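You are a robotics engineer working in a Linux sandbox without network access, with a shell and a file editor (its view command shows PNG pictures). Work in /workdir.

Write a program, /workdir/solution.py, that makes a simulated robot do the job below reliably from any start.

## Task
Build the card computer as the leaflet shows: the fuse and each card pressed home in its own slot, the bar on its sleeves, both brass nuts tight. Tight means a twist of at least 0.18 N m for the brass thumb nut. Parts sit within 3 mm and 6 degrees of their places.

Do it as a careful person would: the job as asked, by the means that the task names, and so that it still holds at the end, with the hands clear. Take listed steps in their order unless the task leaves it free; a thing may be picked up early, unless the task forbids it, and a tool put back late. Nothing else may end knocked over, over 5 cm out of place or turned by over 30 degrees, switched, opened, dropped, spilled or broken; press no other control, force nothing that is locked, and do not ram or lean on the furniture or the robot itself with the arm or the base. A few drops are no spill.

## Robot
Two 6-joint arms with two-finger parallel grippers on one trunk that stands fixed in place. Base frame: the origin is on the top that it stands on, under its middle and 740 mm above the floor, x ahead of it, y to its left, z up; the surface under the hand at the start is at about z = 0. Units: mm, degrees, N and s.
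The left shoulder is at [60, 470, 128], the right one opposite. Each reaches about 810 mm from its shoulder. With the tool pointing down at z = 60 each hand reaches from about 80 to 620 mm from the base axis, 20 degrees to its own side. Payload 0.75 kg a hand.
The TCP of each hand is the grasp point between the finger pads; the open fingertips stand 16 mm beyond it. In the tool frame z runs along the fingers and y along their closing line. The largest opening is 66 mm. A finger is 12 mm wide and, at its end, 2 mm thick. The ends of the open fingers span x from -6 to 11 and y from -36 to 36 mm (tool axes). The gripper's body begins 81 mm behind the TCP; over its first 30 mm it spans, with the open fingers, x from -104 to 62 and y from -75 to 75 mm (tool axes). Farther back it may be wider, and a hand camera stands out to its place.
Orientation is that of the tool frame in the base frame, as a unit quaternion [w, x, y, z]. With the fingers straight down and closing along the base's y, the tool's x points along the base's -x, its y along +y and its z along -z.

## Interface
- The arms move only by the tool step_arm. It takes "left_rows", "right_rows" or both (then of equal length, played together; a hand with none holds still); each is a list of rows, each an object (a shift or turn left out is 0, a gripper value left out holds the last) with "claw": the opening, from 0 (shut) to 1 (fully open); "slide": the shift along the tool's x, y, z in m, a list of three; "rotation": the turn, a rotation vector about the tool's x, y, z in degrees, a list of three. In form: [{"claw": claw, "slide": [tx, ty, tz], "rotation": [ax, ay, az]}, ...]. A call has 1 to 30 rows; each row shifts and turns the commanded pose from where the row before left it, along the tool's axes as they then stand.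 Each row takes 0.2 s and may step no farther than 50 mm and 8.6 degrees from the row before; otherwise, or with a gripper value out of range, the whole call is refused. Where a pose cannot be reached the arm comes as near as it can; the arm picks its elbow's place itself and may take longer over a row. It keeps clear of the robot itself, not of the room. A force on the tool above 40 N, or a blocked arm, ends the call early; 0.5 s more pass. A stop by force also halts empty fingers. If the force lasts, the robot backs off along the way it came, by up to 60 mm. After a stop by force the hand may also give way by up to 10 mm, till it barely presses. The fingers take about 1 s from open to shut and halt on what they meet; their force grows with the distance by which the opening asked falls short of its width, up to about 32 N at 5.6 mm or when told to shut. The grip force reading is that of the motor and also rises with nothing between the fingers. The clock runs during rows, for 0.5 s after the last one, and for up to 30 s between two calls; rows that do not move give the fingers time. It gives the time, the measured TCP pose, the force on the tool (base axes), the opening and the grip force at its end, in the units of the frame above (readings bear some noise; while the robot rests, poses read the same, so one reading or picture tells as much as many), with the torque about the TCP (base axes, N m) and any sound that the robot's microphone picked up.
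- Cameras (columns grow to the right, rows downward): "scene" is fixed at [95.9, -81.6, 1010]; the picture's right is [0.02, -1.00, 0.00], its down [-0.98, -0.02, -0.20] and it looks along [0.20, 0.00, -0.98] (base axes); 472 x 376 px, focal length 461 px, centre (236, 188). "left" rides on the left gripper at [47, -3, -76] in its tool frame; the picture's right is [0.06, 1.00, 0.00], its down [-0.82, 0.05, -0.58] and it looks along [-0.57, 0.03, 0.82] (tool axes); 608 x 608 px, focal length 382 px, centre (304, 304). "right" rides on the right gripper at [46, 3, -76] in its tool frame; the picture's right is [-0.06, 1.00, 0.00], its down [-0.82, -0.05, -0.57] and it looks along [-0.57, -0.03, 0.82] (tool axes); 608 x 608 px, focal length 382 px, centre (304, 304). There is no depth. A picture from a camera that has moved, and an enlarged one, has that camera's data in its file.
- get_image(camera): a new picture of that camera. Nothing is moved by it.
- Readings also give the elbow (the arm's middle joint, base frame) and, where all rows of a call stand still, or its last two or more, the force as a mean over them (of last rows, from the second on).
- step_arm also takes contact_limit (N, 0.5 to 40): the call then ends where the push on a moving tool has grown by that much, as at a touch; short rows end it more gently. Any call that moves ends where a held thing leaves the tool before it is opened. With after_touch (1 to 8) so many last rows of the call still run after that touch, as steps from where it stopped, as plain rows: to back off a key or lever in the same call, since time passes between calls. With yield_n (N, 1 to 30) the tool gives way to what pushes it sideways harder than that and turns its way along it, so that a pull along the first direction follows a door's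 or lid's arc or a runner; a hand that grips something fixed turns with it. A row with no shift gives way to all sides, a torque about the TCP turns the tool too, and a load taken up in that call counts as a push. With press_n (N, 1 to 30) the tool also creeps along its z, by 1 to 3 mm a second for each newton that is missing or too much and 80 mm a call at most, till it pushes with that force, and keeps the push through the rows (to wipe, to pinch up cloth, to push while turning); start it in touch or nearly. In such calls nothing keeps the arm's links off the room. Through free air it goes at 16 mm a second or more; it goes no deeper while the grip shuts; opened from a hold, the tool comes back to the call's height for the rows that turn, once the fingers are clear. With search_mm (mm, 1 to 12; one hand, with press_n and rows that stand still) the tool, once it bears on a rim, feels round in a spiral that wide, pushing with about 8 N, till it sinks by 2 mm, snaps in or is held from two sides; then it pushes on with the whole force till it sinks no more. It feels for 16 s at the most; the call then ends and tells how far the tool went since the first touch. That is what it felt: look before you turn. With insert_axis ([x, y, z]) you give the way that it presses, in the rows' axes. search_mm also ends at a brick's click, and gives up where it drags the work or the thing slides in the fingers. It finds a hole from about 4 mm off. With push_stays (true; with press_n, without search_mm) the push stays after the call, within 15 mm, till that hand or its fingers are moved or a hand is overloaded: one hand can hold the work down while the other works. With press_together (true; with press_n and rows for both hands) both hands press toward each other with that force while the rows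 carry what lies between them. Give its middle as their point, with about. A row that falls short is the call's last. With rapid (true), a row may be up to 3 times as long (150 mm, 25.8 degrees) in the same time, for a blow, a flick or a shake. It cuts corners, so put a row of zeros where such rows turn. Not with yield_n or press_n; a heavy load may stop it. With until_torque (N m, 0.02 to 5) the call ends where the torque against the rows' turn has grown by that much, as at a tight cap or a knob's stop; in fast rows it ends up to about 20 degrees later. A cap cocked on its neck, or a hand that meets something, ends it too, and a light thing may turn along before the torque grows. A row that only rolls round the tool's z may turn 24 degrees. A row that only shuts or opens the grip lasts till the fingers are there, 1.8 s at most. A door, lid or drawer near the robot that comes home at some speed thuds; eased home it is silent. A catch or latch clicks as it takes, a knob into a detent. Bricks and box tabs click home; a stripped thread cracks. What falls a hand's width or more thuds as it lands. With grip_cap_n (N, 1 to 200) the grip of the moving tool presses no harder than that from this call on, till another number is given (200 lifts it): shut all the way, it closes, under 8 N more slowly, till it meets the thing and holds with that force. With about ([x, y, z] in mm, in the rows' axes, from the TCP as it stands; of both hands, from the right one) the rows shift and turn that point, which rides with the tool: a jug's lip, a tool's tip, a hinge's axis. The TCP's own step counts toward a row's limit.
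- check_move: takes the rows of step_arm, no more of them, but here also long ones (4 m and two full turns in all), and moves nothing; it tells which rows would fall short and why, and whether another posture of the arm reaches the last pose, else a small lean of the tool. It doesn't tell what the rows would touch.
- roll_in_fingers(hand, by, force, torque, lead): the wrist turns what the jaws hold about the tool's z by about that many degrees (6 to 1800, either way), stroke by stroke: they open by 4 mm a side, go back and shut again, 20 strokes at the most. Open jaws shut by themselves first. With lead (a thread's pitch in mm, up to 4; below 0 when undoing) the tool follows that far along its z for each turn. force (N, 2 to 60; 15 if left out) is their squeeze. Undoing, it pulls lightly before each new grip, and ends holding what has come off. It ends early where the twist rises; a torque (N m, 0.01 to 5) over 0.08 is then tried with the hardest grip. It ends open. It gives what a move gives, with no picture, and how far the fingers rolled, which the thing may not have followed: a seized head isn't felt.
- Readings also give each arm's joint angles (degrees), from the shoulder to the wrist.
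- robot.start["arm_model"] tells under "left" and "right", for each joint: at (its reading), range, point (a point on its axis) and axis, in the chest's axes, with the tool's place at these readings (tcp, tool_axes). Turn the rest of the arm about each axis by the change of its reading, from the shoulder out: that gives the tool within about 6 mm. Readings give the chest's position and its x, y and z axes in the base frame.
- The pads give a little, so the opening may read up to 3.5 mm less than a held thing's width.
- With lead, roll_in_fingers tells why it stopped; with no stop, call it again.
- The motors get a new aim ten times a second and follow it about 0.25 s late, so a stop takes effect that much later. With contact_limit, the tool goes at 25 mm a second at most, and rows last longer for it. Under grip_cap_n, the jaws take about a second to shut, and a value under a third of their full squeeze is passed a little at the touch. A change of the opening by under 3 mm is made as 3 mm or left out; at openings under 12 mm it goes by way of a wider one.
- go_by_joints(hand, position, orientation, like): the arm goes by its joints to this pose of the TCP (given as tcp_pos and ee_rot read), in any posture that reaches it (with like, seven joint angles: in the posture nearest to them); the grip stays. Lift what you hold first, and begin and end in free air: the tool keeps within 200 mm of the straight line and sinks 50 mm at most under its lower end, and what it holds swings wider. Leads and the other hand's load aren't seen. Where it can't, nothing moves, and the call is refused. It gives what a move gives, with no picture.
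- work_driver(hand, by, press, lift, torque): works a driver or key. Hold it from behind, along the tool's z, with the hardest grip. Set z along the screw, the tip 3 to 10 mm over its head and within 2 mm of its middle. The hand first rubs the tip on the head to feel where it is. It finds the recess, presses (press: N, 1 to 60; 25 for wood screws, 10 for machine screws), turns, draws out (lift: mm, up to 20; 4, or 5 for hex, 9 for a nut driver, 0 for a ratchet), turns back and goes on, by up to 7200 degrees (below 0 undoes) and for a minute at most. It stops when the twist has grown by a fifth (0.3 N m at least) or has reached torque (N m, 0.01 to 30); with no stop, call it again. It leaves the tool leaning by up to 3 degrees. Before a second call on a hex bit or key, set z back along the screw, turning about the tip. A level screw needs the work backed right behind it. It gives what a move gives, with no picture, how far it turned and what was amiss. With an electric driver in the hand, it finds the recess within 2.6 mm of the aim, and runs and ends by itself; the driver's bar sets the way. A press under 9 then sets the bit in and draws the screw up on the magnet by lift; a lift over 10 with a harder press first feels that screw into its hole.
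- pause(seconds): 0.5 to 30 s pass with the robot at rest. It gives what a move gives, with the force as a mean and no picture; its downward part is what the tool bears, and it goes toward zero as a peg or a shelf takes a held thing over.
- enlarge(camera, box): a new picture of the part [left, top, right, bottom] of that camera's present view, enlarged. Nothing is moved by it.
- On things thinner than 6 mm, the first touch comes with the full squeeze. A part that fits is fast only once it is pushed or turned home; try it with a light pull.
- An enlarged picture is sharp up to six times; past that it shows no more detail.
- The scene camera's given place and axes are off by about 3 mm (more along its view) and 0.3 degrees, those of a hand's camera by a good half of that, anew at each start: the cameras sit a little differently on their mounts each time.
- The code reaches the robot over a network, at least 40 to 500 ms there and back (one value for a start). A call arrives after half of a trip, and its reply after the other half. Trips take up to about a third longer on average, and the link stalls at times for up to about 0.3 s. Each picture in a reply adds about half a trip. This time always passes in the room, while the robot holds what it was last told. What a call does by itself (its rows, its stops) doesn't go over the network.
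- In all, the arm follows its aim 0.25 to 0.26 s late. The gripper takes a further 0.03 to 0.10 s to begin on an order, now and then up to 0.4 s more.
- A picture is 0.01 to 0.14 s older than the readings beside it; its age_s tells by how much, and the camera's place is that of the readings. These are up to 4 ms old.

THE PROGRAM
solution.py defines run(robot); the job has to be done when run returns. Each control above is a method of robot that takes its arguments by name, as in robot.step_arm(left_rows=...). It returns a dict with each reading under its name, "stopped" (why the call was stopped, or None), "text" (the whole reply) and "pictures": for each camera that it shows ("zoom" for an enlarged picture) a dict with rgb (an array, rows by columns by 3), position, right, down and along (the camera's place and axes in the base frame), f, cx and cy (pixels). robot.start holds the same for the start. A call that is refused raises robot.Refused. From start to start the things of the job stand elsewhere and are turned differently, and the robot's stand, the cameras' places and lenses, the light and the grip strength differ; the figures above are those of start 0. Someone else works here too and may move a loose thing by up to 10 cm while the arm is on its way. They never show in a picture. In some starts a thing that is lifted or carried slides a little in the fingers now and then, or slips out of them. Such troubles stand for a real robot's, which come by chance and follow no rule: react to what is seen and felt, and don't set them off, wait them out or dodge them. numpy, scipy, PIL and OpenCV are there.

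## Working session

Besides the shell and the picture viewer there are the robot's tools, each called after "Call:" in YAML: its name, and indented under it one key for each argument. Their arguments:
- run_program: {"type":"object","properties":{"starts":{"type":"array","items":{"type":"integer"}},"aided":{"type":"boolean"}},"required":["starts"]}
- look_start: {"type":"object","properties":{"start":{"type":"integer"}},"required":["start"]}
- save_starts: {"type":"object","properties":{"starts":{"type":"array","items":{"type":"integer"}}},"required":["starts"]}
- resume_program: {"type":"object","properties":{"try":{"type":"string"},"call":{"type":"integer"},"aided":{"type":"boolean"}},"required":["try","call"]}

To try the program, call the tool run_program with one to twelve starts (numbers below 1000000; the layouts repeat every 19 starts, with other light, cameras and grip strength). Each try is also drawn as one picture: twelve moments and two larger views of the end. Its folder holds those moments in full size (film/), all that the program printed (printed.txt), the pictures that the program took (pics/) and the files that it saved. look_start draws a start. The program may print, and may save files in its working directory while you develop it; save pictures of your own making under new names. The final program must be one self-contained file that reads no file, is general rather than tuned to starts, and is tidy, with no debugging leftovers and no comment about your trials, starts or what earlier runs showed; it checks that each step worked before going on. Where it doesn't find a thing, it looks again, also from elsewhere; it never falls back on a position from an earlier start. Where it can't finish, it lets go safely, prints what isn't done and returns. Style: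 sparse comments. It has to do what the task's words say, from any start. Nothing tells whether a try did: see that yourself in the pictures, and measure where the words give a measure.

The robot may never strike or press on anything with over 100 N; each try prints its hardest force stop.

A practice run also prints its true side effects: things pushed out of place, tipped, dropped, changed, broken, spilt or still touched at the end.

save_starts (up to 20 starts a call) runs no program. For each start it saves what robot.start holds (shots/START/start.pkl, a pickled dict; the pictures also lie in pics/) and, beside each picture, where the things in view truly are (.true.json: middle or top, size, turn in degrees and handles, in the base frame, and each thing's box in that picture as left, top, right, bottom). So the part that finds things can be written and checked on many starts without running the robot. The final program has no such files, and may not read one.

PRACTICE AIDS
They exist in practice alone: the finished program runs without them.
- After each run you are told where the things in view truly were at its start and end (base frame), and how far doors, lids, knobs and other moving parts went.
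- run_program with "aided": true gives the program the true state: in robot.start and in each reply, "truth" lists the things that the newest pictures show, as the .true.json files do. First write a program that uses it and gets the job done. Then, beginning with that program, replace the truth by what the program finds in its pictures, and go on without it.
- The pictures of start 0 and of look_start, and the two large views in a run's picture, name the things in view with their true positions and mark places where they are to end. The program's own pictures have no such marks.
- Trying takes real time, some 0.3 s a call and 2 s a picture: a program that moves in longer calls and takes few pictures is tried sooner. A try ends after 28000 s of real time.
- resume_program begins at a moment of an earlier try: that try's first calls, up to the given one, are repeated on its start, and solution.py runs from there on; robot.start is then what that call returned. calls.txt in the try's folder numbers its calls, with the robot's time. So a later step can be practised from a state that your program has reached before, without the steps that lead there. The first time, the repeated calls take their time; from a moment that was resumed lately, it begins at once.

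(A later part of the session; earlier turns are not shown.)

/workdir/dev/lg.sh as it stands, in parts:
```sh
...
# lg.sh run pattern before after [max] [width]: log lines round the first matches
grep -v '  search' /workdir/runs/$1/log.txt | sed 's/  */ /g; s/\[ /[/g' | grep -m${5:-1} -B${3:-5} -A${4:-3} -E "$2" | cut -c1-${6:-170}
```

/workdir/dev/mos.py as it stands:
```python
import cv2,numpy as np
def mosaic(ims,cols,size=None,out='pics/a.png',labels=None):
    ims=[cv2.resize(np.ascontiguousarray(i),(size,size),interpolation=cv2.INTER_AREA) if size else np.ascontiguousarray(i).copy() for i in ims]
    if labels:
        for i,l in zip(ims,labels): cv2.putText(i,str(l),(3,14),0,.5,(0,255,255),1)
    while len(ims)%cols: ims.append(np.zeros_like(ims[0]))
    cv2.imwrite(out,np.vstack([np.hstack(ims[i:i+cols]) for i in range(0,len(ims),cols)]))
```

```bash
cd /workdir; ls runs | grep '^046'; for s in 2 4; do echo "=== $s"; grep -v '  search' runs/046_start$s/log.txt | sed 's/  */ /g; s/\[ /[/g' | grep -E 'DROP|RECOV|TROUBLE|FETCH|INSERT|SET DOWN|PRESS|lower|Error|FOUND|hunt' | cut -c1-170 | head -70; done
```

```text
046_start0
046_start1
046_start10
046_start11
046_start2
046_start3
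046_start4
046_start5
046_start7
=== 2
[28 58s] FETCH video card
[43 96s] lower 6 [0.3 -0.4 0.4 0. -0.1 0. ] left -0.4 F 107/2 102/2 97/2 93/3 88/2 84/2 [0.2 2. ]
[51 107s] INSERT video card
[79 151s] lower 16 [-0.7 0.6 0.3 0. -0.2 0.2] left -0.3 F 123/2 122/3 120/2 120/4 119/6 118/9 110/3 101/4 98/9 97/14 97/14 97/16 91/18 91/13 [2.2 0.2]
[84 159s] PRESS video card
[104 189s] lower 13 [-0.3 0.4 -4. 0.2 0.4 -0. ] left 3.6 F 117/2 113/3 107/3 106/3 105/13 105/14 105/16 105/20 105/20 105/26 105/27 105/34 106/7 [1.8 2.7]
[109 197s] FETCH sound card
[125 226s] lower 6 [1.6 0.3 -0.4 0. -0.3 -0.1] left 0.4 F 95/2 93/2 89/2 84/2 83/1 83/1 [0.8 2.9]
[133 238s] INSERT sound card
[157 276s] lower 13 [-0.8 0.7 0.4 -0. 0. 0.2] left -0.4 F 128/3 125/3 122/3 119/10 114/3 108/4 99/3 97/11 97/10 96/12 95/16 91/16 91/11 [-0.1 0.4]
[162 284s] PRESS sound card
[179 310s] lower 11 [-2. 1.1 -4.1 0. 0.4 0.2] left 3.8 F 117/4 112/2 106/3 106/14 106/9 105/19 105/17 105/23 105/27 105/29 106/7 [1.3 0.5]
[184 317s] FETCH serial card
[199 346s] lower 6 [-0.1 -0.2 0.2 0. 0.1 -0. ] left -0.2 F 104/2 99/2 94/2 90/4 86/2 84/2 [0.3 1.8]
[207 357s] INSERT serial card
[233 400s] lower 14 [-0.1 0.3 0.2 0.1 -0.2 0.2] left -0.3 F 131/2 127/2 125/1 121/3 118/2 112/2 105/2 99/3 97/14 96/11 95/12 95/17 91/19 91/7 [1.5 -1. ]
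[238 407s] PRESS serial card
[257 437s] lower 12 [-1.2 0.8 -4. 0.1 0.6 0.4] left 3.6 F 117/2 111/3 109/3 106/12 106/16 106/16 105/18 105/19 105/24 105/28 105/31 106/9 [-0.2 0.6]
[262 444s] FETCH processor card
[278 479s] lower 6 [0.3 0.3 1. 0.1 -0.1 0.3] left -1.0 F 101/3 95/2 89/3 83/4 81/3 79/3 [1. -1.]
[285 489s] INSERT processor card
[287 493s] DROP processor card [-63.9 43.5 83.7 1.2 -1.1 -2.7]
[289 496s] TROUBLE in travel dropped
[325 568s] hunt processor card 85s new (array([-95., -16., 79.]), 52)
[325 568s] FETCH processor card
[328 606s] TROUBLE in fetch the processor card is not where it was
[364 678s] hunt processor card 75s kept (array([-94., -16., 78.]), 52)
[364 678s] FETCH processor card
[377 731s] lower 6 [-0.7 1.7 -16.6 0.2 2.3 -0.6] left 16.5 F 113/5 108/5 106/9 106/11 106/11 106/11 [-3.1 -3.5]
[404 774s] lower 10 [-1.2 1.6 -8.1 -0.1 0.3 0.1] left 8.4 F 111/11 109/1 107/6 104/5 101/4 99/17 98/10 98/9 98/10 98/7 [-8.2 -11.9]
[427 814s] lower 8 [-0.5 0.2 -7. -0.3 -0.3 0.5] left 6.9 F 110/2 107/4 105/6 98/2 97/16 97/13 97/14 97/8 [1.9 -7.8]
[442 847s] TROUBLE in fetch the processor card could not be picked up
[477 915s] hunt processor card 29s new (array([-96., -21., 74.]), 65)
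[477 915s] FETCH processor card
[483 964s] TROUBLE in travel no clear way for the right arm
[519 1036s] hunt processor card 40s new (array([-96., -21., 74.]), 65)
[519 1036s] FETCH processor card
[520 1067s] TROUBLE in travel no clear way for the right arm
[548 1118s] hunt processor card 26s kept (array([-95., -21., 76.]), 65)
[548 1118s] FETCH processor card
[576 1210s] lower 6 [-0. 1.5 0.4 0.2 -0.2 0. ] left -0.4 F 102/3 98/2 95/2 89/3 85/3 83/0 [-0.6 0.8]
[583 1220s] INSERT processor card
[612 1272s] lower 14 [-0. -1.9 -7.1 -0.5 0. 0.4] left 7.1 F 126/2 124/3 123/3 120/3 115/2 110/2 103/3 97/11 97/12 97/17 97/16 97/20 97/24 97/7 [0.9 0.9]
[617 1280s] PRESS processor card
[633 1311s] lower 9 [-0.3 -2.1 -11. -0.4 0.2 -0.2] left 10.9 F 117/2 113/8 113/9 113/14 113/18 113/22 113/26 112/32 113/7 [2. 9.6]
[638 1319s] PRESS processor card
[652 1339s] lower 10 [-0.4 0.2 -11.1 0. 0.1 -0.1] left 10.8 F 116/2 112/9 112/8 112/13 112/19 112/19 112/25 112/27 112/34 113/2 [2.4 7.4]
[657 1347s] FETCH processor card
[676 1384s] lower 8 [-1. -0. 1.3 -0.1 0.3 0.2] left -1.3 F 115/3 111/3 107/3 102/2 99/2 95/2 95/2 93/1 [0. -0.2]
[683 1394s] INSERT processor card
[709 1430s] lower 15 [-0.1 -2. -7.6 -0.5 -0. 0.3] left 7.7 F 118/2 116/3 114/2 112/6 109/2 101/6 94/6 92/15 92/11 92/15 92/18 92/22 92/26 92/3 [0.2 3.2]
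[714 1439s] PRESS processor card
[731 1470s] lower 10 [0.7 -0.2 -11.3 0. -0. -0.2] left 10.8 F 114/0 113/10 113/9 113/12 113/20 113/24 113/24 112/26 112/32 113/2 [1.2 4.7]
[736 1478s] PRESS processor card
[749 1497s] lower 8 [-0.8 -0.4 -11.1 -0.1 0.1 -0.1] left 10.8 F 117/4 113/7 113/6 113/13 112/17 112/21 112/28 113/7 [2.2 5.8]
[754 1505s] TROUBLE in install the processor card doesn't go home
=== 4
[28 54s] FETCH video card
[44 88s] lower 7 [-0. -0.2 1. 0.1 -0.2 -0.3] left -1.0 F 106/3 102/2 97/2 92/3 87/2 84/2 81/2 [-0.5 0.9]
[51 96s] INSERT video card
[78 133s] lower 15 [-0.1 1.1 0.3 0.2 -0. 0.2] left -0.2 F 121/1 120/1 118/2 115/1 115/10 110/1 104/3 97/3 93/14 93/15 91/14 91/16 87/16 87/8 [1.1 -0.7]
[83 140s] PRESS video card
[98 158s] lower 10 [-0.8 0.2 -4. -0.2 0.2 -0.2] left 3.9 F 117/3 112/3 106/4 106/11 106/13 106/18 106/20 105/25 105/30 106/8 [0.5 1.8]
[103 165s] FETCH sound card
[120 200s] lower 7 [0.4 0.5 0.8 0.3 -0. -0.2] left -0.8 F 101/2 96/2 92/2 89/3 85/2 83/2 81/2 [1.8 0.5]
[128 210s] INSERT sound card
[155 247s] lower 15 [-0.5 0.1 -0.1 0. -0.1 -0.1] left 0.4 F 123/2 121/2 120/2 118/2 116/1 109/2 103/4 96/7 96/7 94/10 94/14 93/17 89/17 89/11 [1.1 2. ]
[160 253s] PRESS sound card
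[177 282s] lower 10 [-0.1 0.9 -4. -0. 0.1 0.1] left 3.9 F 117/3 113/2 108/2 106/10 106/12 106/15 105/21 105/22 105/28 106/5 [2. 2.3]
[182 289s] FETCH serial card
[202 324s] lower 7 [-0.2 -0.6 -0. -0.2 0.1 0.1] left 0.0 F 106/2 100/1 95/2 91/1 88/2 87/3 86/1 [1. 1.9]
[209 334s] INSERT serial card
[234 369s] lower 13 [-1. 0.7 0.4 0. 0.3 -0.1] left -0.3 F 131/2 128/2 125/2 121/2 116/2 108/2 102/4 101/14 101/13 98/14 98/17 94/20 94/9 [1.8 1.2]
[239 376s] PRESS serial card
[257 404s] lower 11 [-0.7 0.6 -4.2 -0.1 0.2 0.1] left 3.9 F 117/2 113/2 108/2 106/9 105/13 105/18 105/21 106/24 106/27 105/31 106/9 [2.3 2.7]
[263 412s] FETCH processor card
[279 446s] lower 6 [-0.1 1. 0.2 0.2 -0.1 0.1] left -0.2 F 102/3 96/3 90/2 86/3 82/2 81/2 [0.8 0.9]
[286 455s] INSERT processor card
[288 459s] DROP processor card [-74.8 12.6 71.5 -0.9 0.2 0.2]
[290 462s] TROUBLE in travel dropped
[325 524s] hunt processor card 86s new (array([-97., -11., 79.]), 51)
[325 524s] FETCH processor card
[326 556s] TROUBLE in travel no clear way for the right arm
[355 610s] hunt processor card 29s new (array([-97., -12., 78.]), 51)
[355 610s] FETCH processor card
[356 641s] TROUBLE in travel no clear way for the right arm
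[384 691s] hunt processor card 59s kept (array([-99., -14., 77.]), 51)
[384 691s] FETCH processor card
[396 750s] TROUBLE in fetch the processor card is not where it was
[432 816s] hunt processor card 28s new (array([-98., -12., 78.]), 51)
[432 816s] FETCH processor card
[438 865s] TROUBLE in travel no clear way for the right arm
[474 937s] hunt processor card 44s new (array([-97., -11., 78.]), 51)
[474 937s] FETCH processor card
[475 968s] TROUBLE in travel no clear way for the right arm
```

```bash
cd /workdir; cat dev/e19.py; cat dev/trace.py | head -150
```

```text
def run(robot):
  try:
    rng=np.random.default_rng(int(abs(np.sum(robot.start['pictures']['left']['rgb'][::7,::7].astype(np.int64))))+SEED)
    job=Job(robot); job.survey(); P=job.bench.parts; k=int(rng.choice(MODES)); p=P[k]
    for q in P[:k] if k<6 else []: job.persist(job.install,q); q.done=True
    armed=[1]; swing=Arm.swing; travel=Job.travel; carrying=[0]
    def tr(s,arm,target,load=None):
        carrying[0]=load is p
        try: return travel(s,arm,target,load)
        finally: carrying[0]=0
    def sw(s,path):
        if armed[0] and carrying[0]:
            armed[0]=0; swing(s,path[:int(rng.uniform(.1,1)*len(path))]); log('DROP',p.name,vec(s.tool()@p.held)); s.claw(s.width()+8); s.claw(0)
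            raise Trouble('dropped')
        swing(s,path)
    Arm.swing=sw; Job.travel=tr
    if k>=9:
        Job.screw=lambda s,a,p:None
        if k==9: Job.insert=lambda s,a,p,g:(s.travel(a,raised(g,50)@inv(p.held),p),s.watch(a,p),s.inspect(a,p),1/0)
        else:
            Job.is_home=lambda s,a,p:True
    snap(job,'s'); job.persist(job.install,p,6); log('RECOVERED')
  except Exception: log(traceback.format_exc()[-200:])


import pickle,os,time,traceback
np.set_printoptions(precision=1,suppress=True,linewidth=200)
_L=open('log.txt','w'); _N={'calls':0,'t':0,'im':0}
def vec(T): return gap(np.eye(4),T)
def log(*a): print('[%d %.0fs]'%(_N['calls'],_N['t']),*[('%.2f'%x if isinstance(x,(float,np.floating)) else x) for x in a],file=_L,flush=True)
def overlay(view,shape,T,scene):
    im=np.ascontiguousarray((255*(view.rgb[:,:,::-1]/255)**.8).astype(np.uint8))
    e,_,P,ac,st=expected_edges(view,shape,T,list(scene))
    if len(e):
        fo,s=edge_candidates(view,P,ac,st,1.2); px,d=view.project(P); good=((abs(fo)<np.maximum(.45*view.f/d,1.3)[:,None])&(s>.15)).any(1)
        for q,a,g in zip(px,ac,good):
            t=a[::-1]*[1,-1]*1.2; cv2.line(im,tuple(np.round((q-t)*16).astype(int)),tuple(np.round((q+t)*16).astype(int)),(0,255,255) if g else (255,0,255),1,cv2.LINE_AA,4)
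    return im
_call=Link.call
def _c(self,control,**k):
    r=_call(self,control,**k); _N['calls']+=1; _N['t']=r.get('time',_N['t'])
    if r.get('stopped'): log('   STOP',r['stopped'][:130])
    snd=[l for l in r.get('text','').split('\n') if any(w in l.lower() for w in('sound','click','thud','crack','felt','rolled','sank','short'))]
    if snd: log('   TEXT',' | '.join(snd)[:400])
    return r
Link.call=_c
_fit=fit_model; _N['quiet']=0
def _keep(n,f,shape,guess,views,scene,spread,pivot,reach):
    if views: cv2.imwrite(n+'.jpg',np.hstack([overlay(v,shape,f.pose,scene) for v in views]))
    pickle.dump(([(cv2.imencode('.png',v.rgb)[1],v.f,v.centre,v.pose,v.blinds) for v in views],shape,guess,scene,spread,pivot,reach,f.pose),open(n+'.pkl','wb'))
def fit_model(shape,guess,views,scene,spread,pivot=None,reach=6.0):
    f=_fit(shape,guess,views,scene,spread,pivot,reach); args=(shape,guess,views,scene,spread,pivot,reach)
    if 0<len(shape.pieces)<12 and len(shape.edges)>6:
        if not _N.get('best') or f.score>_N['best'][0].score: _N['best']=(f,args)
        if not _N['quiet']:
            _N['im']+=1; n='f%03d'%_N['im']; log('  fit',n,f.score,f.count,len(views),'at',vec(f.pose)); _keep(n,f,*args)
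    return f
def _wrap(cls,name,pre=None,post=None,quiet=False):
    g=getattr(cls,name,None)
    if g is None: return
    def w(self,*a,**k):
        if pre: pre(self,*a,**k)
        _N['quiet']+=quiet
        try: r=g(self,*a,**k)
        except Trouble as e:
            if not getattr(e,'seen',0):
                log('TROUBLE in',name,e); e.seen=1
                if name=='inspect' and _N.get('best'): log('   best x%d'%_N['calls'],_N['best'][0].score); _keep('x%d'%_N['calls'],_N['best'][0],*_N['best'][1])
            raise
        finally: _N['quiet']-=quiet
        if post: post(self,r,*a,**k)
        return r
    setattr(cls,name,w)
def _miss(s,target,*a,**k):
    tip=frame(*np.mean(np.reshape(k.get('tips',next((x for x in a if np.ndim(x)==2),(0,0,0))),(-1,3)),0)); return gap(s.tool()@tip,target@tip)
def _c0(s,*a,**k): _N['c0']=_N['calls']; _N['F']=[]
_wrap(Arm,'settle',_c0,lambda s,r,*a,**k:log('  settle',r,_N['calls']-_N['c0'],_miss(s,*a,**k)))
_wrap(Arm,'lower',_c0,lambda s,r,*a,**k:log('  lower',_N['calls']-_N['c0'],_miss(s,*a,**k),'left %.1f'%r,'F',' '.join('%.0f/%.0f'%f for f in _N['F'][-14:]),_N['lat']))
_wrap(Arm,'claw',None,lambda s,r,o,**k:log('  claw',o,s.width(),s.value('finger_force')) if o<1 else 0)
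_wrap(Arm,'locate',lambda s,v,*a:_N.__setitem__('b',v.pose),lambda s,r,v,*a:0 if _N['quiet'] or r and norm(vec(v.pose@inv(_N['b'])))<1.5 else log('  locate',s.side,r,vec(v.pose@inv(_N['b']))))
_wrap(Bench,'confirm',lambda s,p,*a:_N.update(p=p.pose,best=None),lambda s,r,p,v:(r or _keep('x%d'%_N['calls'],_N['best'][0],*_N['best'][1]) if _N['best'] else 0,log('  confirm',r,_N['best'][0].score if _N['best'] else '','moved',gap(_N['p'],p.pose),'at',vec(p.pose)),cv2.imwrite('c%03d.jpg'%_N['calls'],overlay(v,p.shape,p.pose,s.scene(p)))),True)
def _insp(s,r,arm,p,*a):
    if not _N['best']: return log('  inspect nothing')
    _N['im']+=1; n='f%03d'%_N['im']; f,args=_N['best']; log('  inspect',n,f.score,f.count,len(args[2]),'held moved',vec(p.held@inv(_N['h'])@frame(z=11))-[0,0,11,0,0,0],'at',vec(p.pose)); _keep(n,f,*args)
def _insp0(s,arm,p,*a): _N['h']=p.held; _N['best']=None
_wrap(Job,'inspect',_insp0,_insp,True)
_wrap(Bench,'search',None,lambda s,r,p,*a,**k:log('  search',p.name,r,vec(p.pose) if r else ''),True)
_wrap(Bench,'hunt',lambda s,p,v:_N.update(p=p.pose,t0=time.time()),lambda s,r,p,v:log('  hunt',p.name,'%.0fs'%(time.time()-_N['t0']),'kept' if p.pose is _N['p'] else 'new',None if p.pose is None else (p.place().round(),round(lean(p.pose)))),True)
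_wrap(Job,'survey',lambda s:log('SURVEY'),lambda s,r:log('  found',*[p.name[:3]+str(None if p.pose is None else p.place().round().astype(int)) for p in s.bench.parts if not p.done]),True)
_wrap(Job,'choose',None,lambda s,r,p,*a,**k:log(' plan',p.name,None) if r is None else log(' plan',p.name,r.cost,r.arm.side,r.final,'pick',r.arm.posture(p.pose@r.grip.pose),'lean %.0f'%(180-lean(p.pose@r.grip.pose)),'put',r.arm.posture(r.goal@r.grip.pose),'lean %.0f'%(180-lean(r.goal@r.grip.pose)),'' if r.final else vec(r.goal)))
_wrap(Job,'travel',None,lambda s,r,a,T,*b:log('  travel miss',gap(a.tool(),T)[:3]) if norm(gap(a.tool(),T)[:3])>9 else 0)
_wrap(Job,'watch',None,lambda s,r,a,p,*b:log('  watch',r,s.other(a).tool()[:3,3]))
_wrap(Job,'fetch',lambda s,p,*a,**k:log('FETCH',p.name))
_wrap(Job,'insert',lambda s,a,p,*b,**k:log('INSERT',p.name))
_wrap(Job,'press',lambda s,p,*b,**k:log('PRESS',p.name),lambda s,r,p:log('  pressed',r))
_wrap(Job,'free_roll',None,lambda s,r,*a:log('  free roll',r))
_wrap(Job,'let_go',lambda s,p:log('LET GO',p.name,p.in_hand()))
_wrap(Job,'set_down',lambda s,p,T:log('SET DOWN',p.name,vec(T)))
_wrap(Job,'is_home',None,lambda s,r,a,p:log('  home',r))
_wrap(Job,'screw',lambda s,*a:log('SCREW'))
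_wrap(Job,'install')
def _sv(s,views):
    _N['sv']=_N.get('sv',0)+1
    if _N['sv']<4: pickle.dump([(cv2.imencode('.png',v.rgb)[1],v.f,v.centre,v.pose,v.blinds) for v in views],open('views%d.pkl'%_N['sv'],'wb'))
_wrap(Bench,'find_parts',_sv)
_wrap(Arm,'wiggle',None,lambda s,r,a:log('  wiggle',a,vec(s.tool())[:3],np.array(s.value('wrist_force'))))
_wrap(Job,'move_aside')
_J=open('joints.txt','w')
def _rec(s,r,*a,**k):
    if s.value('wrist_force')[2]>=max([f[1] for f in _N.get('F',[])]+[-99]): _N['lat']=np.array(s.value('wrist_force')[:2])
    _N.setdefault('F',[]).append((s.tool()[2,3],s.value('wrist_force')[2]))
    qa,qr=s.solve(s.aim),s.solve(s.reading())
    if qa is not None and qr is not None: print(_N['calls'],int(s.side=='left'),int(bool(r)),*np.r_[qa,qr,s.value('wrist_force'),s.value('wrist_torque'),vec(s.tool())[:3]].round(3),file=_J,flush=True)
_wrap(Arm,'play',None,_rec)
def _l0(s,*a,**k): _N['l0']=s.tool(); _N['c0']=_N['calls']
_wrap(Arm,'lift',_l0,lambda s,r,*a,**k:log('  lift',_N['calls']-_N['c0'],gap(_N['l0'],s.tool())))
_wrap(Arm,'roll',None,lambda s,r,to,*a,**k:log('  roll %.0f>%.1f'%(to,s.joints()[5]),vec(s.tool())[:3],'F',np.array(s.value('wrist_force')),'T %.2f'%s.value('wrist_torque')[2],s.width()))
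def renew(job):
    old=job.bench.parts; job.bench.parts=Bench().parts; job.bench.board=Bench().board
    for p,o in zip(job.bench.parts,old): p.pose=o.pose; p.done=getattr(o,'done',False); p.held=o.held; p.plan=getattr(o,'plan',None); p.moves=o.moves; p.failed=[]
    job.surveys=getattr(job,'surveys',1)
    for a in job.arms: a.anchor=None; a.settled,a.slack,a.lag=getattr(a,'settled',np.zeros(6)),getattr(a,'slack',np.zeros(6)),getattr(a,'lag',np.zeros(6))
def snap(job,name):
    r=job.link.robot; job.link.robot=None; pickle.dump((job,dict(calls=_N['calls'])),open(f'job_{name}.pkl','wb')); job.link.robot=r; log('SNAP',name)
def unsnap(robot,path):
    job,n=pickle.load(open('/workdir/runs/'+path,'rb')); job.link.robot=robot; renew(job); job.link.state.update({k:v for k,v in robot.start.items() if k!='pictures'}); _N['calls']=n['calls']; return job
import sys,types
_M=types.ModuleType(__name__); _M.__dict__.update(globals())
_dump=pickle.dump; _load=pickle.load
class _P:
    @staticmethod
    def dump(o,f): sys.modules[__name__]=_M; _dump(o,f)
    @staticmethod
    def load(f): sys.modules[__name__]=_M; return _load(f)
pickle=_P
```

```bash
cd /workdir; grep -v '  search' runs/046_start4/log.txt | sed 's/  */ /g; s/\[ /[/g' | awk '/DROP/{p=1} p' | cut -c1-200 | head -24; ls runs/046_start4 | grep -v '^[fc][0-9]' | head -20; ls runs/046_start4/film
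```

```text
[288 459s] DROP processor card [-74.8 12.6 71.5 -0.9 0.2 0.2]
[290 462s] claw 0 0.00 26.40
[290 462s] TROUBLE in travel dropped
[290 462s] LET GO processor card False
[294 467s] lift 3 [0.9 0.4 27.8 0.3 -0.6 0.2]
[294 467s] SURVEY
[325 524s] hunt processor card 86s new (array([-97., -11., 79.]), 51)
[325 524s] found pro[-97 -11 79] mem[-103 172 73] pro[57 172 73] fus[-189 105 4] sle[111 165 46] sle[109 212 46] bar[1 -148 18] nut[-208 -39 8] nut[-149 -222 9]
[325 524s] FETCH processor card
[325 524s] plan processor card 15.83 right True pick [51.5 -12.3 142. 54.8 30.3 -2. ] lean 40 put [51.1 17.9 98.3 22.1 86. 42.4] lean 30 
[326 556s] TROUBLE in travel no clear way for the right arm
[326 556s] LET GO processor card False
[326 556s] SURVEY
[355 610s] hunt processor card 29s new (array([-97., -12., 78.]), 51)
[355 610s] found pro[-97 -12 78] mem[-103 171 73] pro[57 172 73] fus[-188 105 4] sle[112 165 46] sle[110 210 46] bar[-13 -147 18] nut[-149 -222 8] nut[-208 -39 9]
[355 610s] FETCH processor card
[355 610s] plan processor card 17.30 right True pick [48.3 -9.7 139.3 54.2 37.7 -3.6] lean 40 put [49.5 20.4 96.5 24.9 89.5 40.6] lean 35 
[356 641s] TROUBLE in travel no clear way for the right arm
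[356 641s] LET GO processor card False
[356 641s] SURVEY
[384 691s] hunt processor card 59s kept (array([-99., -14., 77.]), 51)
[384 691s] found pro[-99 -14 77] mem[-103 172 73] pro[57 171 73] fus[-189 105 4] sle[109 211 47] sle[112 166 45] bar[-14 -148 19] nut[-208 -39 8] nut[-149 -222 9]
[384 691s] FETCH processor card
[384 691s] plan processor card 18.52 right True pick [81.2 -13.1 151.3 -100.4 25.7 83.4] lean 51 put [65.1 6.2 109.6 -1.1 65.8 -27.1] lean 0 
calls.txt
film
film.png
job_s.pkl
joints.txt
log.txt
pics
printed.txt
solution.py
views1.pkl
views2.pkl
views3.pkl
x396.jpg
x396.pkl
00_0s.png
01_40s.png
02_70s.png
03_108s.png
04_152s.png
05_221s.png
06_275s.png
07_385s.png
08_555s.png
09_765s.png
10_853s.png
11_968s.png
```

```bash
cd /workdir; cat src/d_arm.py
```

```text
# ---------------------------------------------------------------- the arms

class Link:
    """The connection to the robot, with its latest readings."""

    def __init__(self, robot):
        self.robot = robot
        self.state = dict(robot.start)
        self.start_pictures = robot.start["pictures"]

    def call(self, control, **arguments):
        try:
            reply = getattr(self.robot, control)(**arguments)
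        except self.robot.Refused as refusal:
            raise Trouble(f"{control} was refused: {refusal}") from None
        self.state.update(reply)
        return reply

    def picture(self, camera, window=None):
        if window is None:
            return self.call("get_image", camera=camera)["pictures"][camera]
        return self.call("enlarge", camera=camera, box=window)["pictures"]["zoom"]


def camera_pose(picture):
    return with_axes(picture["position"], [picture[k] for k in ("right", "down", "along")])


class Kinematics:
    """One arm's geometry. A Kalman filter learns how its readings err: joint offsets, sag, base and camera mount."""

    PRIOR = np.r_[1, 1, 1, 2.5, 2.5, 3, 2, 2.5, 4, 4, 20, 20, 4, 0.5, 0.5, 3, 0.2, 0.2, 0.3, 0.2, 0.2, 0.2]
    SCATTER = np.diag(np.square([0.3, 0.3, 0.3, 0.07, 0.07, 0.07]))

    def __init__(self, state, side):
        model = state["arm_model"][side]
        self.used = [i for i, axis in enumerate(model["axis"]) if norm(axis) > 0.5]
        chest = with_axes(state["chest position"], state["chest axes"])
        self.zero = np.array(model["at"])[self.used]
        self.limits = np.array(model["range"])[self.used]
        self.pivots = apply(chest, np.array(model["point"])[self.used])
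        self.axes = unit(np.array(model["axis"])[self.used]) @ chest[:3, :3].T
        self.rest = chest @ with_axes(model["tcp"], model["tool_axes"])
        self.wrist = apply(inv(self.rest), self.pivots[4])
        self.world = np.eye(4)
        self.errors = np.zeros(len(self.PRIOR))
        self.doubt = np.diag(np.square(self.PRIOR))

    def chain(self, q):
        """Tool pose, and the point and direction of each joint, in the robot's base frame."""
        T, points, axes = np.eye(4), [], []
        for point, axis, angle in zip(self.pivots, self.axes, q - self.zero):
            points.append(T[:3, :3] @ point + T[:3, 3])
            axes.append(T[:3, :3] @ axis)
            joint = frame(0, 0, 0, *(axis * angle))
            joint[:3, 3] = point - joint[:3, :3] @ point
            T = T @ joint
        return T @ self.rest, np.array(points), np.array(axes)

    def solve(self, pose):
        """Joint angles for a pose in the base frame, elbow up and wrist bent down; None when out of reach."""
        axes, shoulder = self.axes, self.pivots[1]
        upper, fore = self.pivots[2] - shoulder, self.pivots[4] - self.pivots[2]
        wrist = apply(pose, self.wrist) - shoulder
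        cosine = (wrist @ wrist - upper @ upper - fore @ fore) / (2 * norm(upper) * norm(fore))
        if abs(cosine) > 1:
            return None
        q = np.zeros(6)

        def turned(*joints):
            return np.linalg.multi_dot([np.eye(3)] + [frame(0, 0, 0, *(axes[j] * q[j]))[:3, :3] for j in joints])

        q[0] = angle_about(axes[0], np.cross(axes[1], UP), wrist)
        q[2] = np.degrees(np.arccos(cosine)) - angle_about(axes[2], upper, fore)
        q[1] = angle_about(axes[1], upper + turned(2) @ fore, wrist @ turned(0))
        left = turned(0, 1, 2).T @ pose[:3, :3] @ self.rest[:3, :3].T
        pointing = left @ self.rest[:3, 2]
        q[3] = angle_about(axes[3], self.rest[:3, 2], pointing)
        q[4] = angle_about(axes[4], self.rest[:3, 2], pointing @ turned(3))
        q[5] = angle_about(axes[5], axes[4], left @ axes[4] @ turned(3, 4))
        return (q + self.zero + 180) % 360 - 180

    def loads(self, q):
        """The weight's leverage on each joint."""
        T, points, axes = self.chain(q)
        masses = np.array([points[1] + points[2], points[2] + points[4], 1.2 * points[4] + 0.8 * T[:3, 3]]) / 2
        load = [(masses[first:] - points[j]).sum(0) @ [axes[j, 1], -axes[j, 0], 0] for j, first in ((1, 0), (2, 1), (3, 2), (4, 2))]
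        return np.r_[0, load, 0] / 1200

    def give(self, q, errors):
        """How far each joint truly stands from its reading."""
        return errors[:6] + np.r_[0, errors[6:10], 0] * self.loads(q)

    def command(self, q):
        """The joint angles to ask for, as the shoulder comes to rest below its command."""
        return np.clip(q - [0, 2.3, 0, 0, 0, 0] * (self.loads(q) - self.loads(self.zero)), *(self.limits + [3, -3]).T)

    def base(self, errors):
        return self.world @ frame(*self.pivots[0]) @ frame(*errors[10:16]) @ frame(*-self.pivots[0])

    def corrected(self, q, reading, errors):
        bent = self.chain(q + self.give(q, errors))[0]
        return self.base(errors) @ bent @ inv(self.chain(q)[0]) @ reading @ frame(*errors[16:])

    def posture(self, target):
        """The joint readings that put the tool at the target; None when out of reach."""
        q = self.solve(inv(self.base(self.errors)) @ target @ inv(frame(*self.errors[16:])))
        if q is None:
            return None
        q = q - self.give(q - self.give(q, self.errors), self.errors)
        return q if (q > self.limits[:, 0] + 3).all() and (q < self.limits[:, 1] - 3).all() else None

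    def predict(self, q):
        return self.base(self.errors) @ self.chain(q + self.give(q, self.errors))[0] @ frame(*self.errors[16:])

    def strain(self, target):
        """A cost that grows as the arm nears a stretched elbow, a straight wrist, a joint's limit or its own base."""
        q = self.posture(target)
        if q is None:
            return np.inf
        room = np.minimum(q - self.limits[:, 0], self.limits[:, 1] - q)
        foot = apply(inv(self.chain(q)[0]), self.pivots[0] * [1, 1, 0] + 31 * UP)
        clear = min(norm(np.abs(foot - [-11, 0, -102]) - [0, 16, 0]) - 176, norm(np.abs(foot - [0, 0, -27]) - [0, 37, 0]) - 140)
        if q[2] < 26 or q[4] < 15 or room.min() < 7 or clear < 5:
            return np.inf
        return (np.square(np.maximum(0, [4 - q[2] / 15, 2.7 - q[4] / 15, 3 - clear / 15])).sum()
                + np.maximum(0, 2.5 - room / 8).sum() + abs(q[5]) / 300)

    def uncertainty(self, q, reading):
        """Sensitivity of the tool's pose (in its own axes) to the errors, and its covariance."""
        back = inv(self.corrected(q, reading, self.errors))
        trials = self.errors + 0.01 * np.eye(len(self.errors))
        H = np.array([gap(np.eye(4), back @ self.corrected(q, reading, e)) / 0.01 for e in trials]).T
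        return H, H @ self.doubt @ H.T + self.SCATTER

    def learn(self, H, covariance, change, information):
        gain = self.doubt @ H.T @ inv(covariance)
        self.errors = self.errors + gain @ change
        self.doubt = self.doubt - gain @ (covariance - inv(inv(covariance) + information)) @ gain.T


class Arm(Kinematics):
    SLACK = np.array([1.0, 1.5, 1.2, 1.4, 0.7, 0.8])        # a move of each joint that overcomes its friction
    COMPLIANCE = np.array([0.25, 0.21, 0.19, 0.8, 0.31, 2.0])       # degrees for each N m

    def __init__(self, link, side):
        super().__init__(link.state, side)
        self.link, self.side = link, side
        self.mount = inv(self.rest) @ camera_pose(link.state["pictures"][side])
        self.gains = white_balance([link.state["pictures"][side]])
        self.aim = self.reading()
        self.parked, self.anchor = False, None
        self.settled, self.slack, self.lag = np.zeros((3, 6))

    def value(self, name):
        return self.link.state[f"{self.side}_{name}"]

    def joints(self):
        return np.array(self.value("joint angles"))[self.used]

    def width(self):
        return self.value("gripper_width")

    def reading(self):
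        T = frame(*self.value("tcp_pos"))
        T[:3, :3] = Rotation.from_quat(np.roll(self.value("ee_rot"), -1)).as_matrix()
        return T

    def tool(self):
        return self.corrected(self.joints(), self.reading(), self.errors)

    def trail(self):
        """How far each joint stands behind its command."""
        asked, reached = self.solve(self.aim), self.solve(self.reading())
        if asked is None or reached is None:
            raise Trouble(f"the {self.side} arm is at the end of its reach")
        return asked - reached

    def find_fingers(self, picture):
        """Corrects the camera's mount by where it sees the fingers."""
        fit = fit_model(finger_outline(self.width()), np.eye(4), [View(picture, self.mount)], [],
                        [2, 2, 3, 0.15, 0.15, 0.15], self.mount, 5)
        if fit.score > 0.8:
            self.mount = inv(fit.pose) @ self.mount
        return fit.score > 0.8

    def view(self, picture):
        """The picture with its camera's pose: the one last located, if the arm has not moved since."""
        still = self.anchor is not None and norm(gap(self.anchor[0], self.reading())) < 0.15
        view = View(picture, self.anchor[1] if still else self.tool() @ self.mount, [(finger_blind(self.width()), inv(self.mount))], self.gains)
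        view.located = still
        return view

    def locate(self, view, landmark, scene):
        """Corrects the view, and later readings, by where the picture shows the fixed landmark."""
        H, covariance = self.uncertainty(self.joints(), self.reading())
        tool = view.pose @ inv(self.mount)
        lever = apply(inv(tool), np.zeros(3))
        spread = np.c_[np.eye(3), np.radians(np.cross(np.eye(3), lever)).T]
        reach = np.clip(3 * np.sqrt(np.trace(spread @ covariance @ spread.T)), 2.5, 30)
        fit = fit_model(landmark, np.eye(4), [view], scene, covariance, tool, reach)
        change = gap(np.eye(4), inv(tool) @ inv(fit.pose) @ tool)
        if fit.score < 0.62 or fit.count < 60 or change @ inv(covariance) @ change > 60:
            return False
        self.learn(H, covariance, change, fit.information)
        view.pose, view.located = inv(fit.pose) @ view.pose, True
        self.anchor = self.reading(), view.pose
        return True

    def find_board(self, picture, board):
        """Makes the board's frame this arm's world, if the picture shows it."""
        view = self.view(picture)
        for guess in board_guesses(view):
            fit = fit_model(board, guess, [view], [], [15, 15, 20, 5, 5, 5], reach=16)
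            if fit.score > 0.68 and fit.count > 150:
                eye = inv(fit.pose) @ view.pose
                turn = frame(rz=-heading(fit.pose))
                self.world = frame(*(eye[:2, 3] - (turn @ view.pose)[:2, 3])) @ turn
                H, covariance = self.uncertainty(self.joints(), self.reading())
                self.learn(H, covariance, gap(np.eye(4), inv(self.tool()) @ eye @ inv(self.mount)), inv(100 * self.SCATTER))
                return True
        return False

    def step(self, rows, end, **options):
        """Plays rows that take the command to the end pose. Returns why they stopped or fell short, if they did."""
        reply = self.link.call("step_arm", **{f"{self.side}_rows": rows}, **options)
        stopped = reply["stopped"] or ("out of reach" if "out of reach" in reply["text"] else None)
        self.aim = self.reading() if stopped else end
        if stopped and not reply["stopped"]:
            with contextlib.suppress(Trouble):      # sets the command to where the arm stands, as a stop does
                self.link.call("go_by_joints", hand=self.side, position=self.value("tcp_pos"), orientation=self.value("ee_rot"),
                               like=self.value("joint angles"))
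        return stopped

    def claw(self, opening):
        self.step([{"claw": float(np.clip(opening / 66, 0, 1))}, {}], self.aim)

    def roll(self, to, rate, **options):
        """Turns the last joint to this angle. Returns why it stopped early, if it did."""
        by = to - self.solve(self.aim)[5]
        count, lag = int(abs(by) / rate) + 1, gap(self.reading(), self.aim)
        stopped = self.step([{"rotation": [0, 0, by / count]}] * count + [{}], self.aim @ frame(rz=by), **options)
        if stopped:
            self.play([moved(self.aim, lag[:3])])
        return stopped

    def twist(self, last):
        """Turns the last joint on toward this angle, slowly once it meets resistance and till that is full or the pads slide.
        Returns the twist that it held."""
        for _ in range(4):
            if self.joints()[5] > last - 8 or not self.roll(last, 12, until_torque=0.2):
                break
            twists = [0.0]
            while self.joints()[5] < last - 3 and len(twists) < 22 and self.width() > 20:
                self.roll(self.solve(self.aim)[5] + np.clip(20 * (TWIST - twists[-1]), 0.8, 3), 12)
                twists.append(self.value("wrist_torque")[2])
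                if min(twists[-2:]) > TWIST:
                    return min(twists[-2:])
                if min(twists[-12:]) > 0.2:
                    return np.mean(twists[-8:])
            if twists[-1] > 0.15 or self.width() < 20:
                break
        return 0.0

    def play(self, poses):
        """Commands a list of poses (as read). Returns why it stopped early, if it did."""
        poses = [T for a, b in zip([self.aim] + poses, poses) for T in line(a, b, 40, 8)]
        for first in range(0, len(poses), 28):
            chunk = poses[first:first + 28]
            steps = [inv(a) @ b for a, b in zip([self.aim] + chunk, chunk)]
            stopped = self.step([{"slide": (s[:3, 3] / 1000).tolist(), "rotation": turn_of(s).tolist()} for s in steps] + [{}], chunk[-1])
            if stopped:
                return stopped
        return None

    def nudged(self, change):
        """The present command, shifted and turned in world axes."""
        return moved(self.aim, (np.reshape(np.r_[change, 0, 0, 0][:6], (2, 3)) @ self.world[:3, :3]).ravel())

    def shift(self, change, step=12.0):
        return self.play(line(self.aim, self.nudged(change), step))

    def swing(self, postures):
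        stopped = self.play([self.chain(q)[0] for q in postures])
        if stopped:
            raise Trouble(f"the {self.side} arm was stopped on its way ({stopped})")

    def settle(self, target, within, tries, tips=((0, 0, 0),)):
        """Steers to the target. Every try comes in from above and from the same side, so that the joints lag alike."""
        q, above = self.posture(target), self.posture(raised(target, 12))
        if q is None or above is None:
            raise Trouble(f"the {self.side} arm cannot reach its target")
        known = np.abs(q - self.settled).max() < 5
        if not known:
            way = np.where(np.abs(above - q) > 0.3, np.sign(above - q), [1, -1, -1, 1, 1, 1])
            self.slack = way * np.maximum(np.abs(above - q), self.SLACK)
            self.lag = self.trail() + 0.7 * (above - q)
        self.settled = q
        for attempt in range(tries):
            self.swing([q + self.lag + k * self.slack for k in (0.5, 1, 1, 0.66, 0.33, 0.13, 0)])
            self.lag += (self.trail() - self.lag) * (0.8 if known or attempt else 1)
            if near(self.tool(), target, tips, within):
                return True
        return False

    def lift(self, height, step=7.0):
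        """Goes straight up. The joints first take up their slack, or the tool would start off sideways."""
        start, q, above = self.tool(), self.solve(self.aim), self.solve(raised(self.aim, 10))
        if q is not None and above is not None:
            self.swing([q + 0.7 * self.SLACK * np.clip((above - q) / 0.3, -1, 1)])
        for count in range(int(height / step) + 6):
            miss = gap(self.tool(), raised(start, height))
            if miss[2] < 3 or self.shift(np.r_[0.7 * miss[:2], min(step + 2 * count, miss[2] + 1)], 4.0):
                break

    def force(self):
        return self.value("wrist_force")[2]

    def yielding(self):
        """How far the tool shifts and turns, in world axes, for each newton that pushes it straight up."""
        T, points, axes = self.chain(self.joints())
        jacobian = np.r_[np.radians(np.cross(axes, T[:3, 3] - points)).T, axes.T]
        give = jacobian @ (self.COMPLIANCE * np.degrees(jacobian[2]) / 1000)
        return (give.reshape(2, 3) @ self.world[:3, :3].T).ravel()

    def wiggle(self, radius):
        turns = np.linspace(0, 2 * np.pi, 9)
        return self.play([self.nudged([radius * np.cos(a), radius * np.sin(a), 0]) for a in turns] + [self.aim])

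    def lower(self, target, tips=((0, 0, 0),), feel=8.0, entry=0.0, firm=(0.0, 0.0)):
        """Goes straight down to the target, slowly at the entry's height. It stops where the push stays at feel or, below the
        first figure of firm, reaches the second. The command allows for the joints' give, so that the push is straight.
        Ends eased off, and returns the height that was left."""
        idle, free, sunk = self.force(), self.reading()[2, 3] - self.aim[2, 3], 0.0
        stalls, left, skew = 0, np.inf, np.zeros(6)
        for count in range(90):
            misses, push = apply(target, tips) - apply(self.tool(), tips), self.force() - idle
            miss, give, behind = misses.mean(0), self.yielding(), self.reading()[2, 3] - self.aim[2, 3]
            limit, patience = (min(firm[1], 35 - idle), 0) if -miss[2] < firm[0] else (feel, 3 if entry else 1)
            stalls = stalls + 1 if push > limit - 1.5 and left + miss[2] < 0.5 else 0
            left, touching = -miss[2], push > 3.5
            free = free if touching else behind
            sunk = behind - free
            if left < 0.5 or stalls > patience:
                break
            if stalls and entry:
                if self.wiggle(1.0 + stalls):
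                    return left
                continue
            change = np.zeros(6)
            if touching:
                change[2] = -give[2] * np.clip(0.8 * (limit + 1 - push), 0, 4)
                sunk -= change[2]
            else:
                drop = min(4 + count, 7, max(0.9 * left, 1))
                if left > entry - 3:
                    astray = norm(misses[:, :2], axis=1).max() > 0.8 and left > entry
                    drop = min(drop, np.clip((left - entry) / 2, 0.8, 4) if astray else max(3, left - entry - 3))
                change = np.r_[0.65 * np.clip(miss[:2], -1.5, 1.5), 0, 0.4 * np.clip(gap(self.tool(), target)[3:], -1, 1)]
                change[:3] -= np.cross(np.radians(change[3:]), self.tool()[:3, :3] @ np.mean(tips, axis=0))
                change = change * np.clip(1 - (entry - left) / 40, 0, 1) - [0, 0, drop, 0, 0, 0]
            wanted = -sunk * give / give[2] * [1, 1, 0, 1, 1, 1]
            if self.shift(change + wanted - skew, 3.0):
                return left
            skew = wanted
        if sunk > 1:
            self.shift(np.r_[0, 0, sunk, 0, 0, 0] - skew, 8.0)
        return left
```

```bash
cd /workdir; cat dev/lib.py | head -60; cat dev/t28.py; cat dev/t32.py
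```

```text
import glob,pickle,sys,time
for f in sorted(glob.glob('/workdir/src/*.py')): exec(compile(open(f).read(),f,'exec'))
from mos import mosaic
np.set_printoptions(precision=2,suppress=True,linewidth=170)
def cam_of(p):
    T=np.eye(4); T[:3,:3]=Rotation.from_matrix(np.array([p['right'],p['down'],p['along']]).T).as_matrix(); T[:3,3]=p['position']; return T
def tool_of(r,s):
    T=np.eye(4); q=r[s+'_ee_rot']; T[:3,:3]=Rotation.from_quat([q[1],q[2],q[3],q[0]]).as_matrix(); T[:3,3]=r[s+'_tcp_pos']; return T
def vec(T): return gap(np.eye(4),T)
def logview(p,W=np.eye(4)):
    C=cam_of(p); s=p['cam']
    return View(p,W@C,[(finger_blind(p['r'][s+'_gripper_width']),inv(C)@tool_of(p['r'],s))])
def overlay(view,items,scene=(),gamma=.8,blind=False):
    im=np.ascontiguousarray((255*(view.rgb[:,:,::-1]/255)**gamma).astype(np.uint8))
    if blind:
        g=np.mgrid[0:608:6,0:608:6].reshape(2,-1).T.astype(float); ok=view.shows(view.pose[:3,3]+view.rays(g)*300,-1)
        for u,v in g[~ok].astype(int): im[v,u]=(0,0,255)
    for k,(sh,T) in enumerate(items):
        e,_,P,ac,st=expected_edges(view,sh,T,[i for j,i in enumerate(items) if j!=k]+list(scene))
        if not len(e): continue
        fo,s=edge_candidates(view,P,ac,st,1.2); px,d=view.project(P); good=((abs(fo)<np.maximum(.45*view.f/d,1.3)[:,None])&(s>.15)).any(1)
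        for q,a,g in zip(px,ac,good):
            t=a[::-1]*[1,-1]*1.2; cv2.line(im,tuple(np.round((q-t)*16).astype(int)),tuple(np.round((q+t)*16).astype(int)),(0,255,255) if g else (255,0,255),1,cv2.LINE_AA,4)
    return im
class Fake:
    def __init__(s,start): s.start=start
def offline(start,board):
    d=pickle.load(open(f'/workdir/shots/{start}/start.pkl','rb')); link=Link(Fake(d)); arms={s:Arm(link,s) for s in('left','right')}
    for s,a in arms.items(): a.world=frame(-board[0],-board[1],0); a.find_fingers(d['pictures'][s])
    return link,arms
def load7(i,run='012'):
    out=pickle.load(open(f'/workdir/runs/{run}_start{i}/out.pkl','rb'))
    for s,p,st,aim in out[1:]: p['rgb']=cv2.imdecode(p['rgb'],1)
    return out[0],out[1:]
def views12(i,R={}):
    if not R: R.update(pickle.load(open('/workdir/dev/views12.pkl','rb')))
    return [View(dict(rgb=rgb,f=f,cx=c[0]+.5,cy=c[1]+.5),T,[(finger_blind(66),B)]) for rgb,f,c,T,B,r in R[i]]
import types
_M=types.ModuleType('<run_path>'); _M.__dict__.update(globals()); sys.modules['<run_path>']=_M
def loadfit(path):
    V,shape,guess,scene,spread,pivot,reach,pose=pickle.load(open('/workdir/runs/'+path+'.pkl','rb'))
    return [View(dict(rgb=cv2.imdecode(r,1),f=f,cx=c[0]+.5,cy=c[1]+.5),T,B) for r,f,c,T,B in V],shape,guess,scene,spread,pivot,reach,pose
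def scatter(pairs,path,cols=3,size=330,groups=None):
    ims=[]
    for title,x,y in pairs:
        im=np.full((size,size,3),255,np.uint8); lo=np.minimum([x.min(),y.min()],0); hi=np.maximum([x.max(),y.max()],0)
        px=lambda a,b:(int(15+(a-lo[0])/(hi[0]-lo[0])*(size-30)),int(size-15-(b-lo[1])/(hi[1]-lo[1])*(size-30)))
        cv2.line(im,px(lo[0],0),px(hi[0],0),(150,)*3); cv2.line(im,px(0,lo[1]),px(0,hi[1]),(150,)*3)
        for i,(a,b) in enumerate(zip(x,y)):
            g=0 if groups is None else int(groups[i]); cv2.circle(im,px(a,b),1,((g*83)%220,(g*151)%200,(g*47+60)%230),-1)
        cv2.putText(im,'%s x%.1f..%.1f y%.1f..%.1f'%(title,lo[0],hi[0],lo[1],hi[1]),(2,12),0,.42,(0,0,0)); ims.append(im)
    while len(ims)%cols: ims.append(ims[0]*0+255)
    cv2.imwrite(path,np.vstack([np.hstack(ims[i:i+cols]) for i in range(0,len(ims),cols)]))
class _U(pickle.Unpickler):
    def find_class(s,m,n): return globals()[n] if n in globals() and m!='builtins' and not m.startswith(('numpy','scipy')) else super().find_class(m,n)
def loadjob(path):
    job,n=_U(open('/workdir/runs/'+path,'rb')).load(); old=job.bench.parts; job.bench.parts=Bench().parts
    for p,o in zip(job.bench.parts,old): p.pose,p.done,p.held,p.plan,p.moves=o.pose,o.done,o.held,getattr(o,'plan',None),o.moves
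    return job
def loadfit(path):
import sys,re; sys.path.insert(0,'/workdir/dev')
from lib import *
def state(run,views='views2'):
    job=loadjob(f'{run}/job_s.pkl'); b=job.bench; L=open(f'/workdir/runs/{run}/log.txt').read()
    m=re.search(r'DROP (.*?) \[(.*?)\]',L); p=[q for q in b.parts if q.name==m[1] and not q.done][0]; p.pose=frame(*map(float,m[2].split())); job.doubt(p)
    V=loadviews(f'{run}/{views}.pkl'); b.find_parts(V); b.chart(V,job.arms[0].base(job.arms[0].errors)[:3,3])
    for q in b.parts:
        if q.name==p.name and q.pose is not None and (lean(q.pose)>8 or p.pose is None): p=q
    pickle.dump((job,p),open(f'/tmp/st_{run}.pkl','wb'))
    c=p.last if p.pose is None else apply(p.pose,p.focus)
    vs=sorted([v for v in V if v.shows(c[None],60).any()],key=lambda v:norm(v.pose[:3,3]-c))[:3]; S=210 if isinstance(p,(Card,Bar)) else 130
    ims=[cv2.resize(cv2.getRectSubPix(overlay(v,[(p.shape,p.pose)]*(p.pose is not None),b.scene(p)),(S,S),tuple(map(float,v.project(c)[0]))),(240,240)) for v in (vs*3)[:3]]
    cv2.putText(ims[0],run[9:],(3,18),0,.7,(0,0,255),2); return np.hstack(ims)
if __name__=='__main__':
    from multiprocessing import Pool
    with Pool(2) as P: R=P.map(state,[f'{sys.argv[1]}_start{s}' for s in sys.argv[2:]])
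    R+=[R[0]*0]*(len(R)%2); cv2.imwrite('/tmp/m.jpg',np.vstack([np.hstack(R[i:i+2]) for i in range(0,len(R),2)]))
import sys; sys.path.insert(0,'/workdir/dev')
from lib import *
job=loadjob('045_start0/job_s.pkl'); b=job.bench; V=loadviews('045_start0/views2.pkl'); arm=job.arms[0]; b.chart(V,arm.base(arm.errors)[:3,3])
target=raised(arm.predict(np.array([86,17.3,108.8,-3.5,51.7,-4.5])),30)@frame(z=-15); start=arm.tool(); terrain=b.terrain(); points=np.vstack(hand_points(66))
print(vec(start),arm.joints())
for n,route in enumerate(job.routes(arm,start,target)):
    route.append(arm.posture(target)); path=[arm.predict(q) for a,b in zip(route,route[1:]) for q in np.linspace(a,b,int(norm((b-a)/[2,2,2,4,4,6]))+1)]
    aways = [min(norm(gap(T, pose)[[0, 1, 3, 4, 5]]) for pose in (start, target)) for T in path]
    M = [4 if away < 20 else 10 if away < 55 else 20 for away in aways]
    d=[terrain.depth(apply(T,points),m)+m-4 for T,m in zip(path,M)]; k=int(np.argmax(d)); P=apply(path[k],points); i,j=cells_of(P).T; w=(terrain.grown[M[k]][i,j]-P[:,2]).argmax()
    if n%9==0: print(round(max(d)),k,len(d),M[k],path[k][:3,3],P[w],points[w])
t=time.time(); print(job.route(arm,start,target,None),time.time()-t)
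job=loadjob('045_start9/job_s.pkl'); p=job.bench.parts[6]; print(job.choose(p)[0],vec(p.righted()),lean(p.righted()))
```

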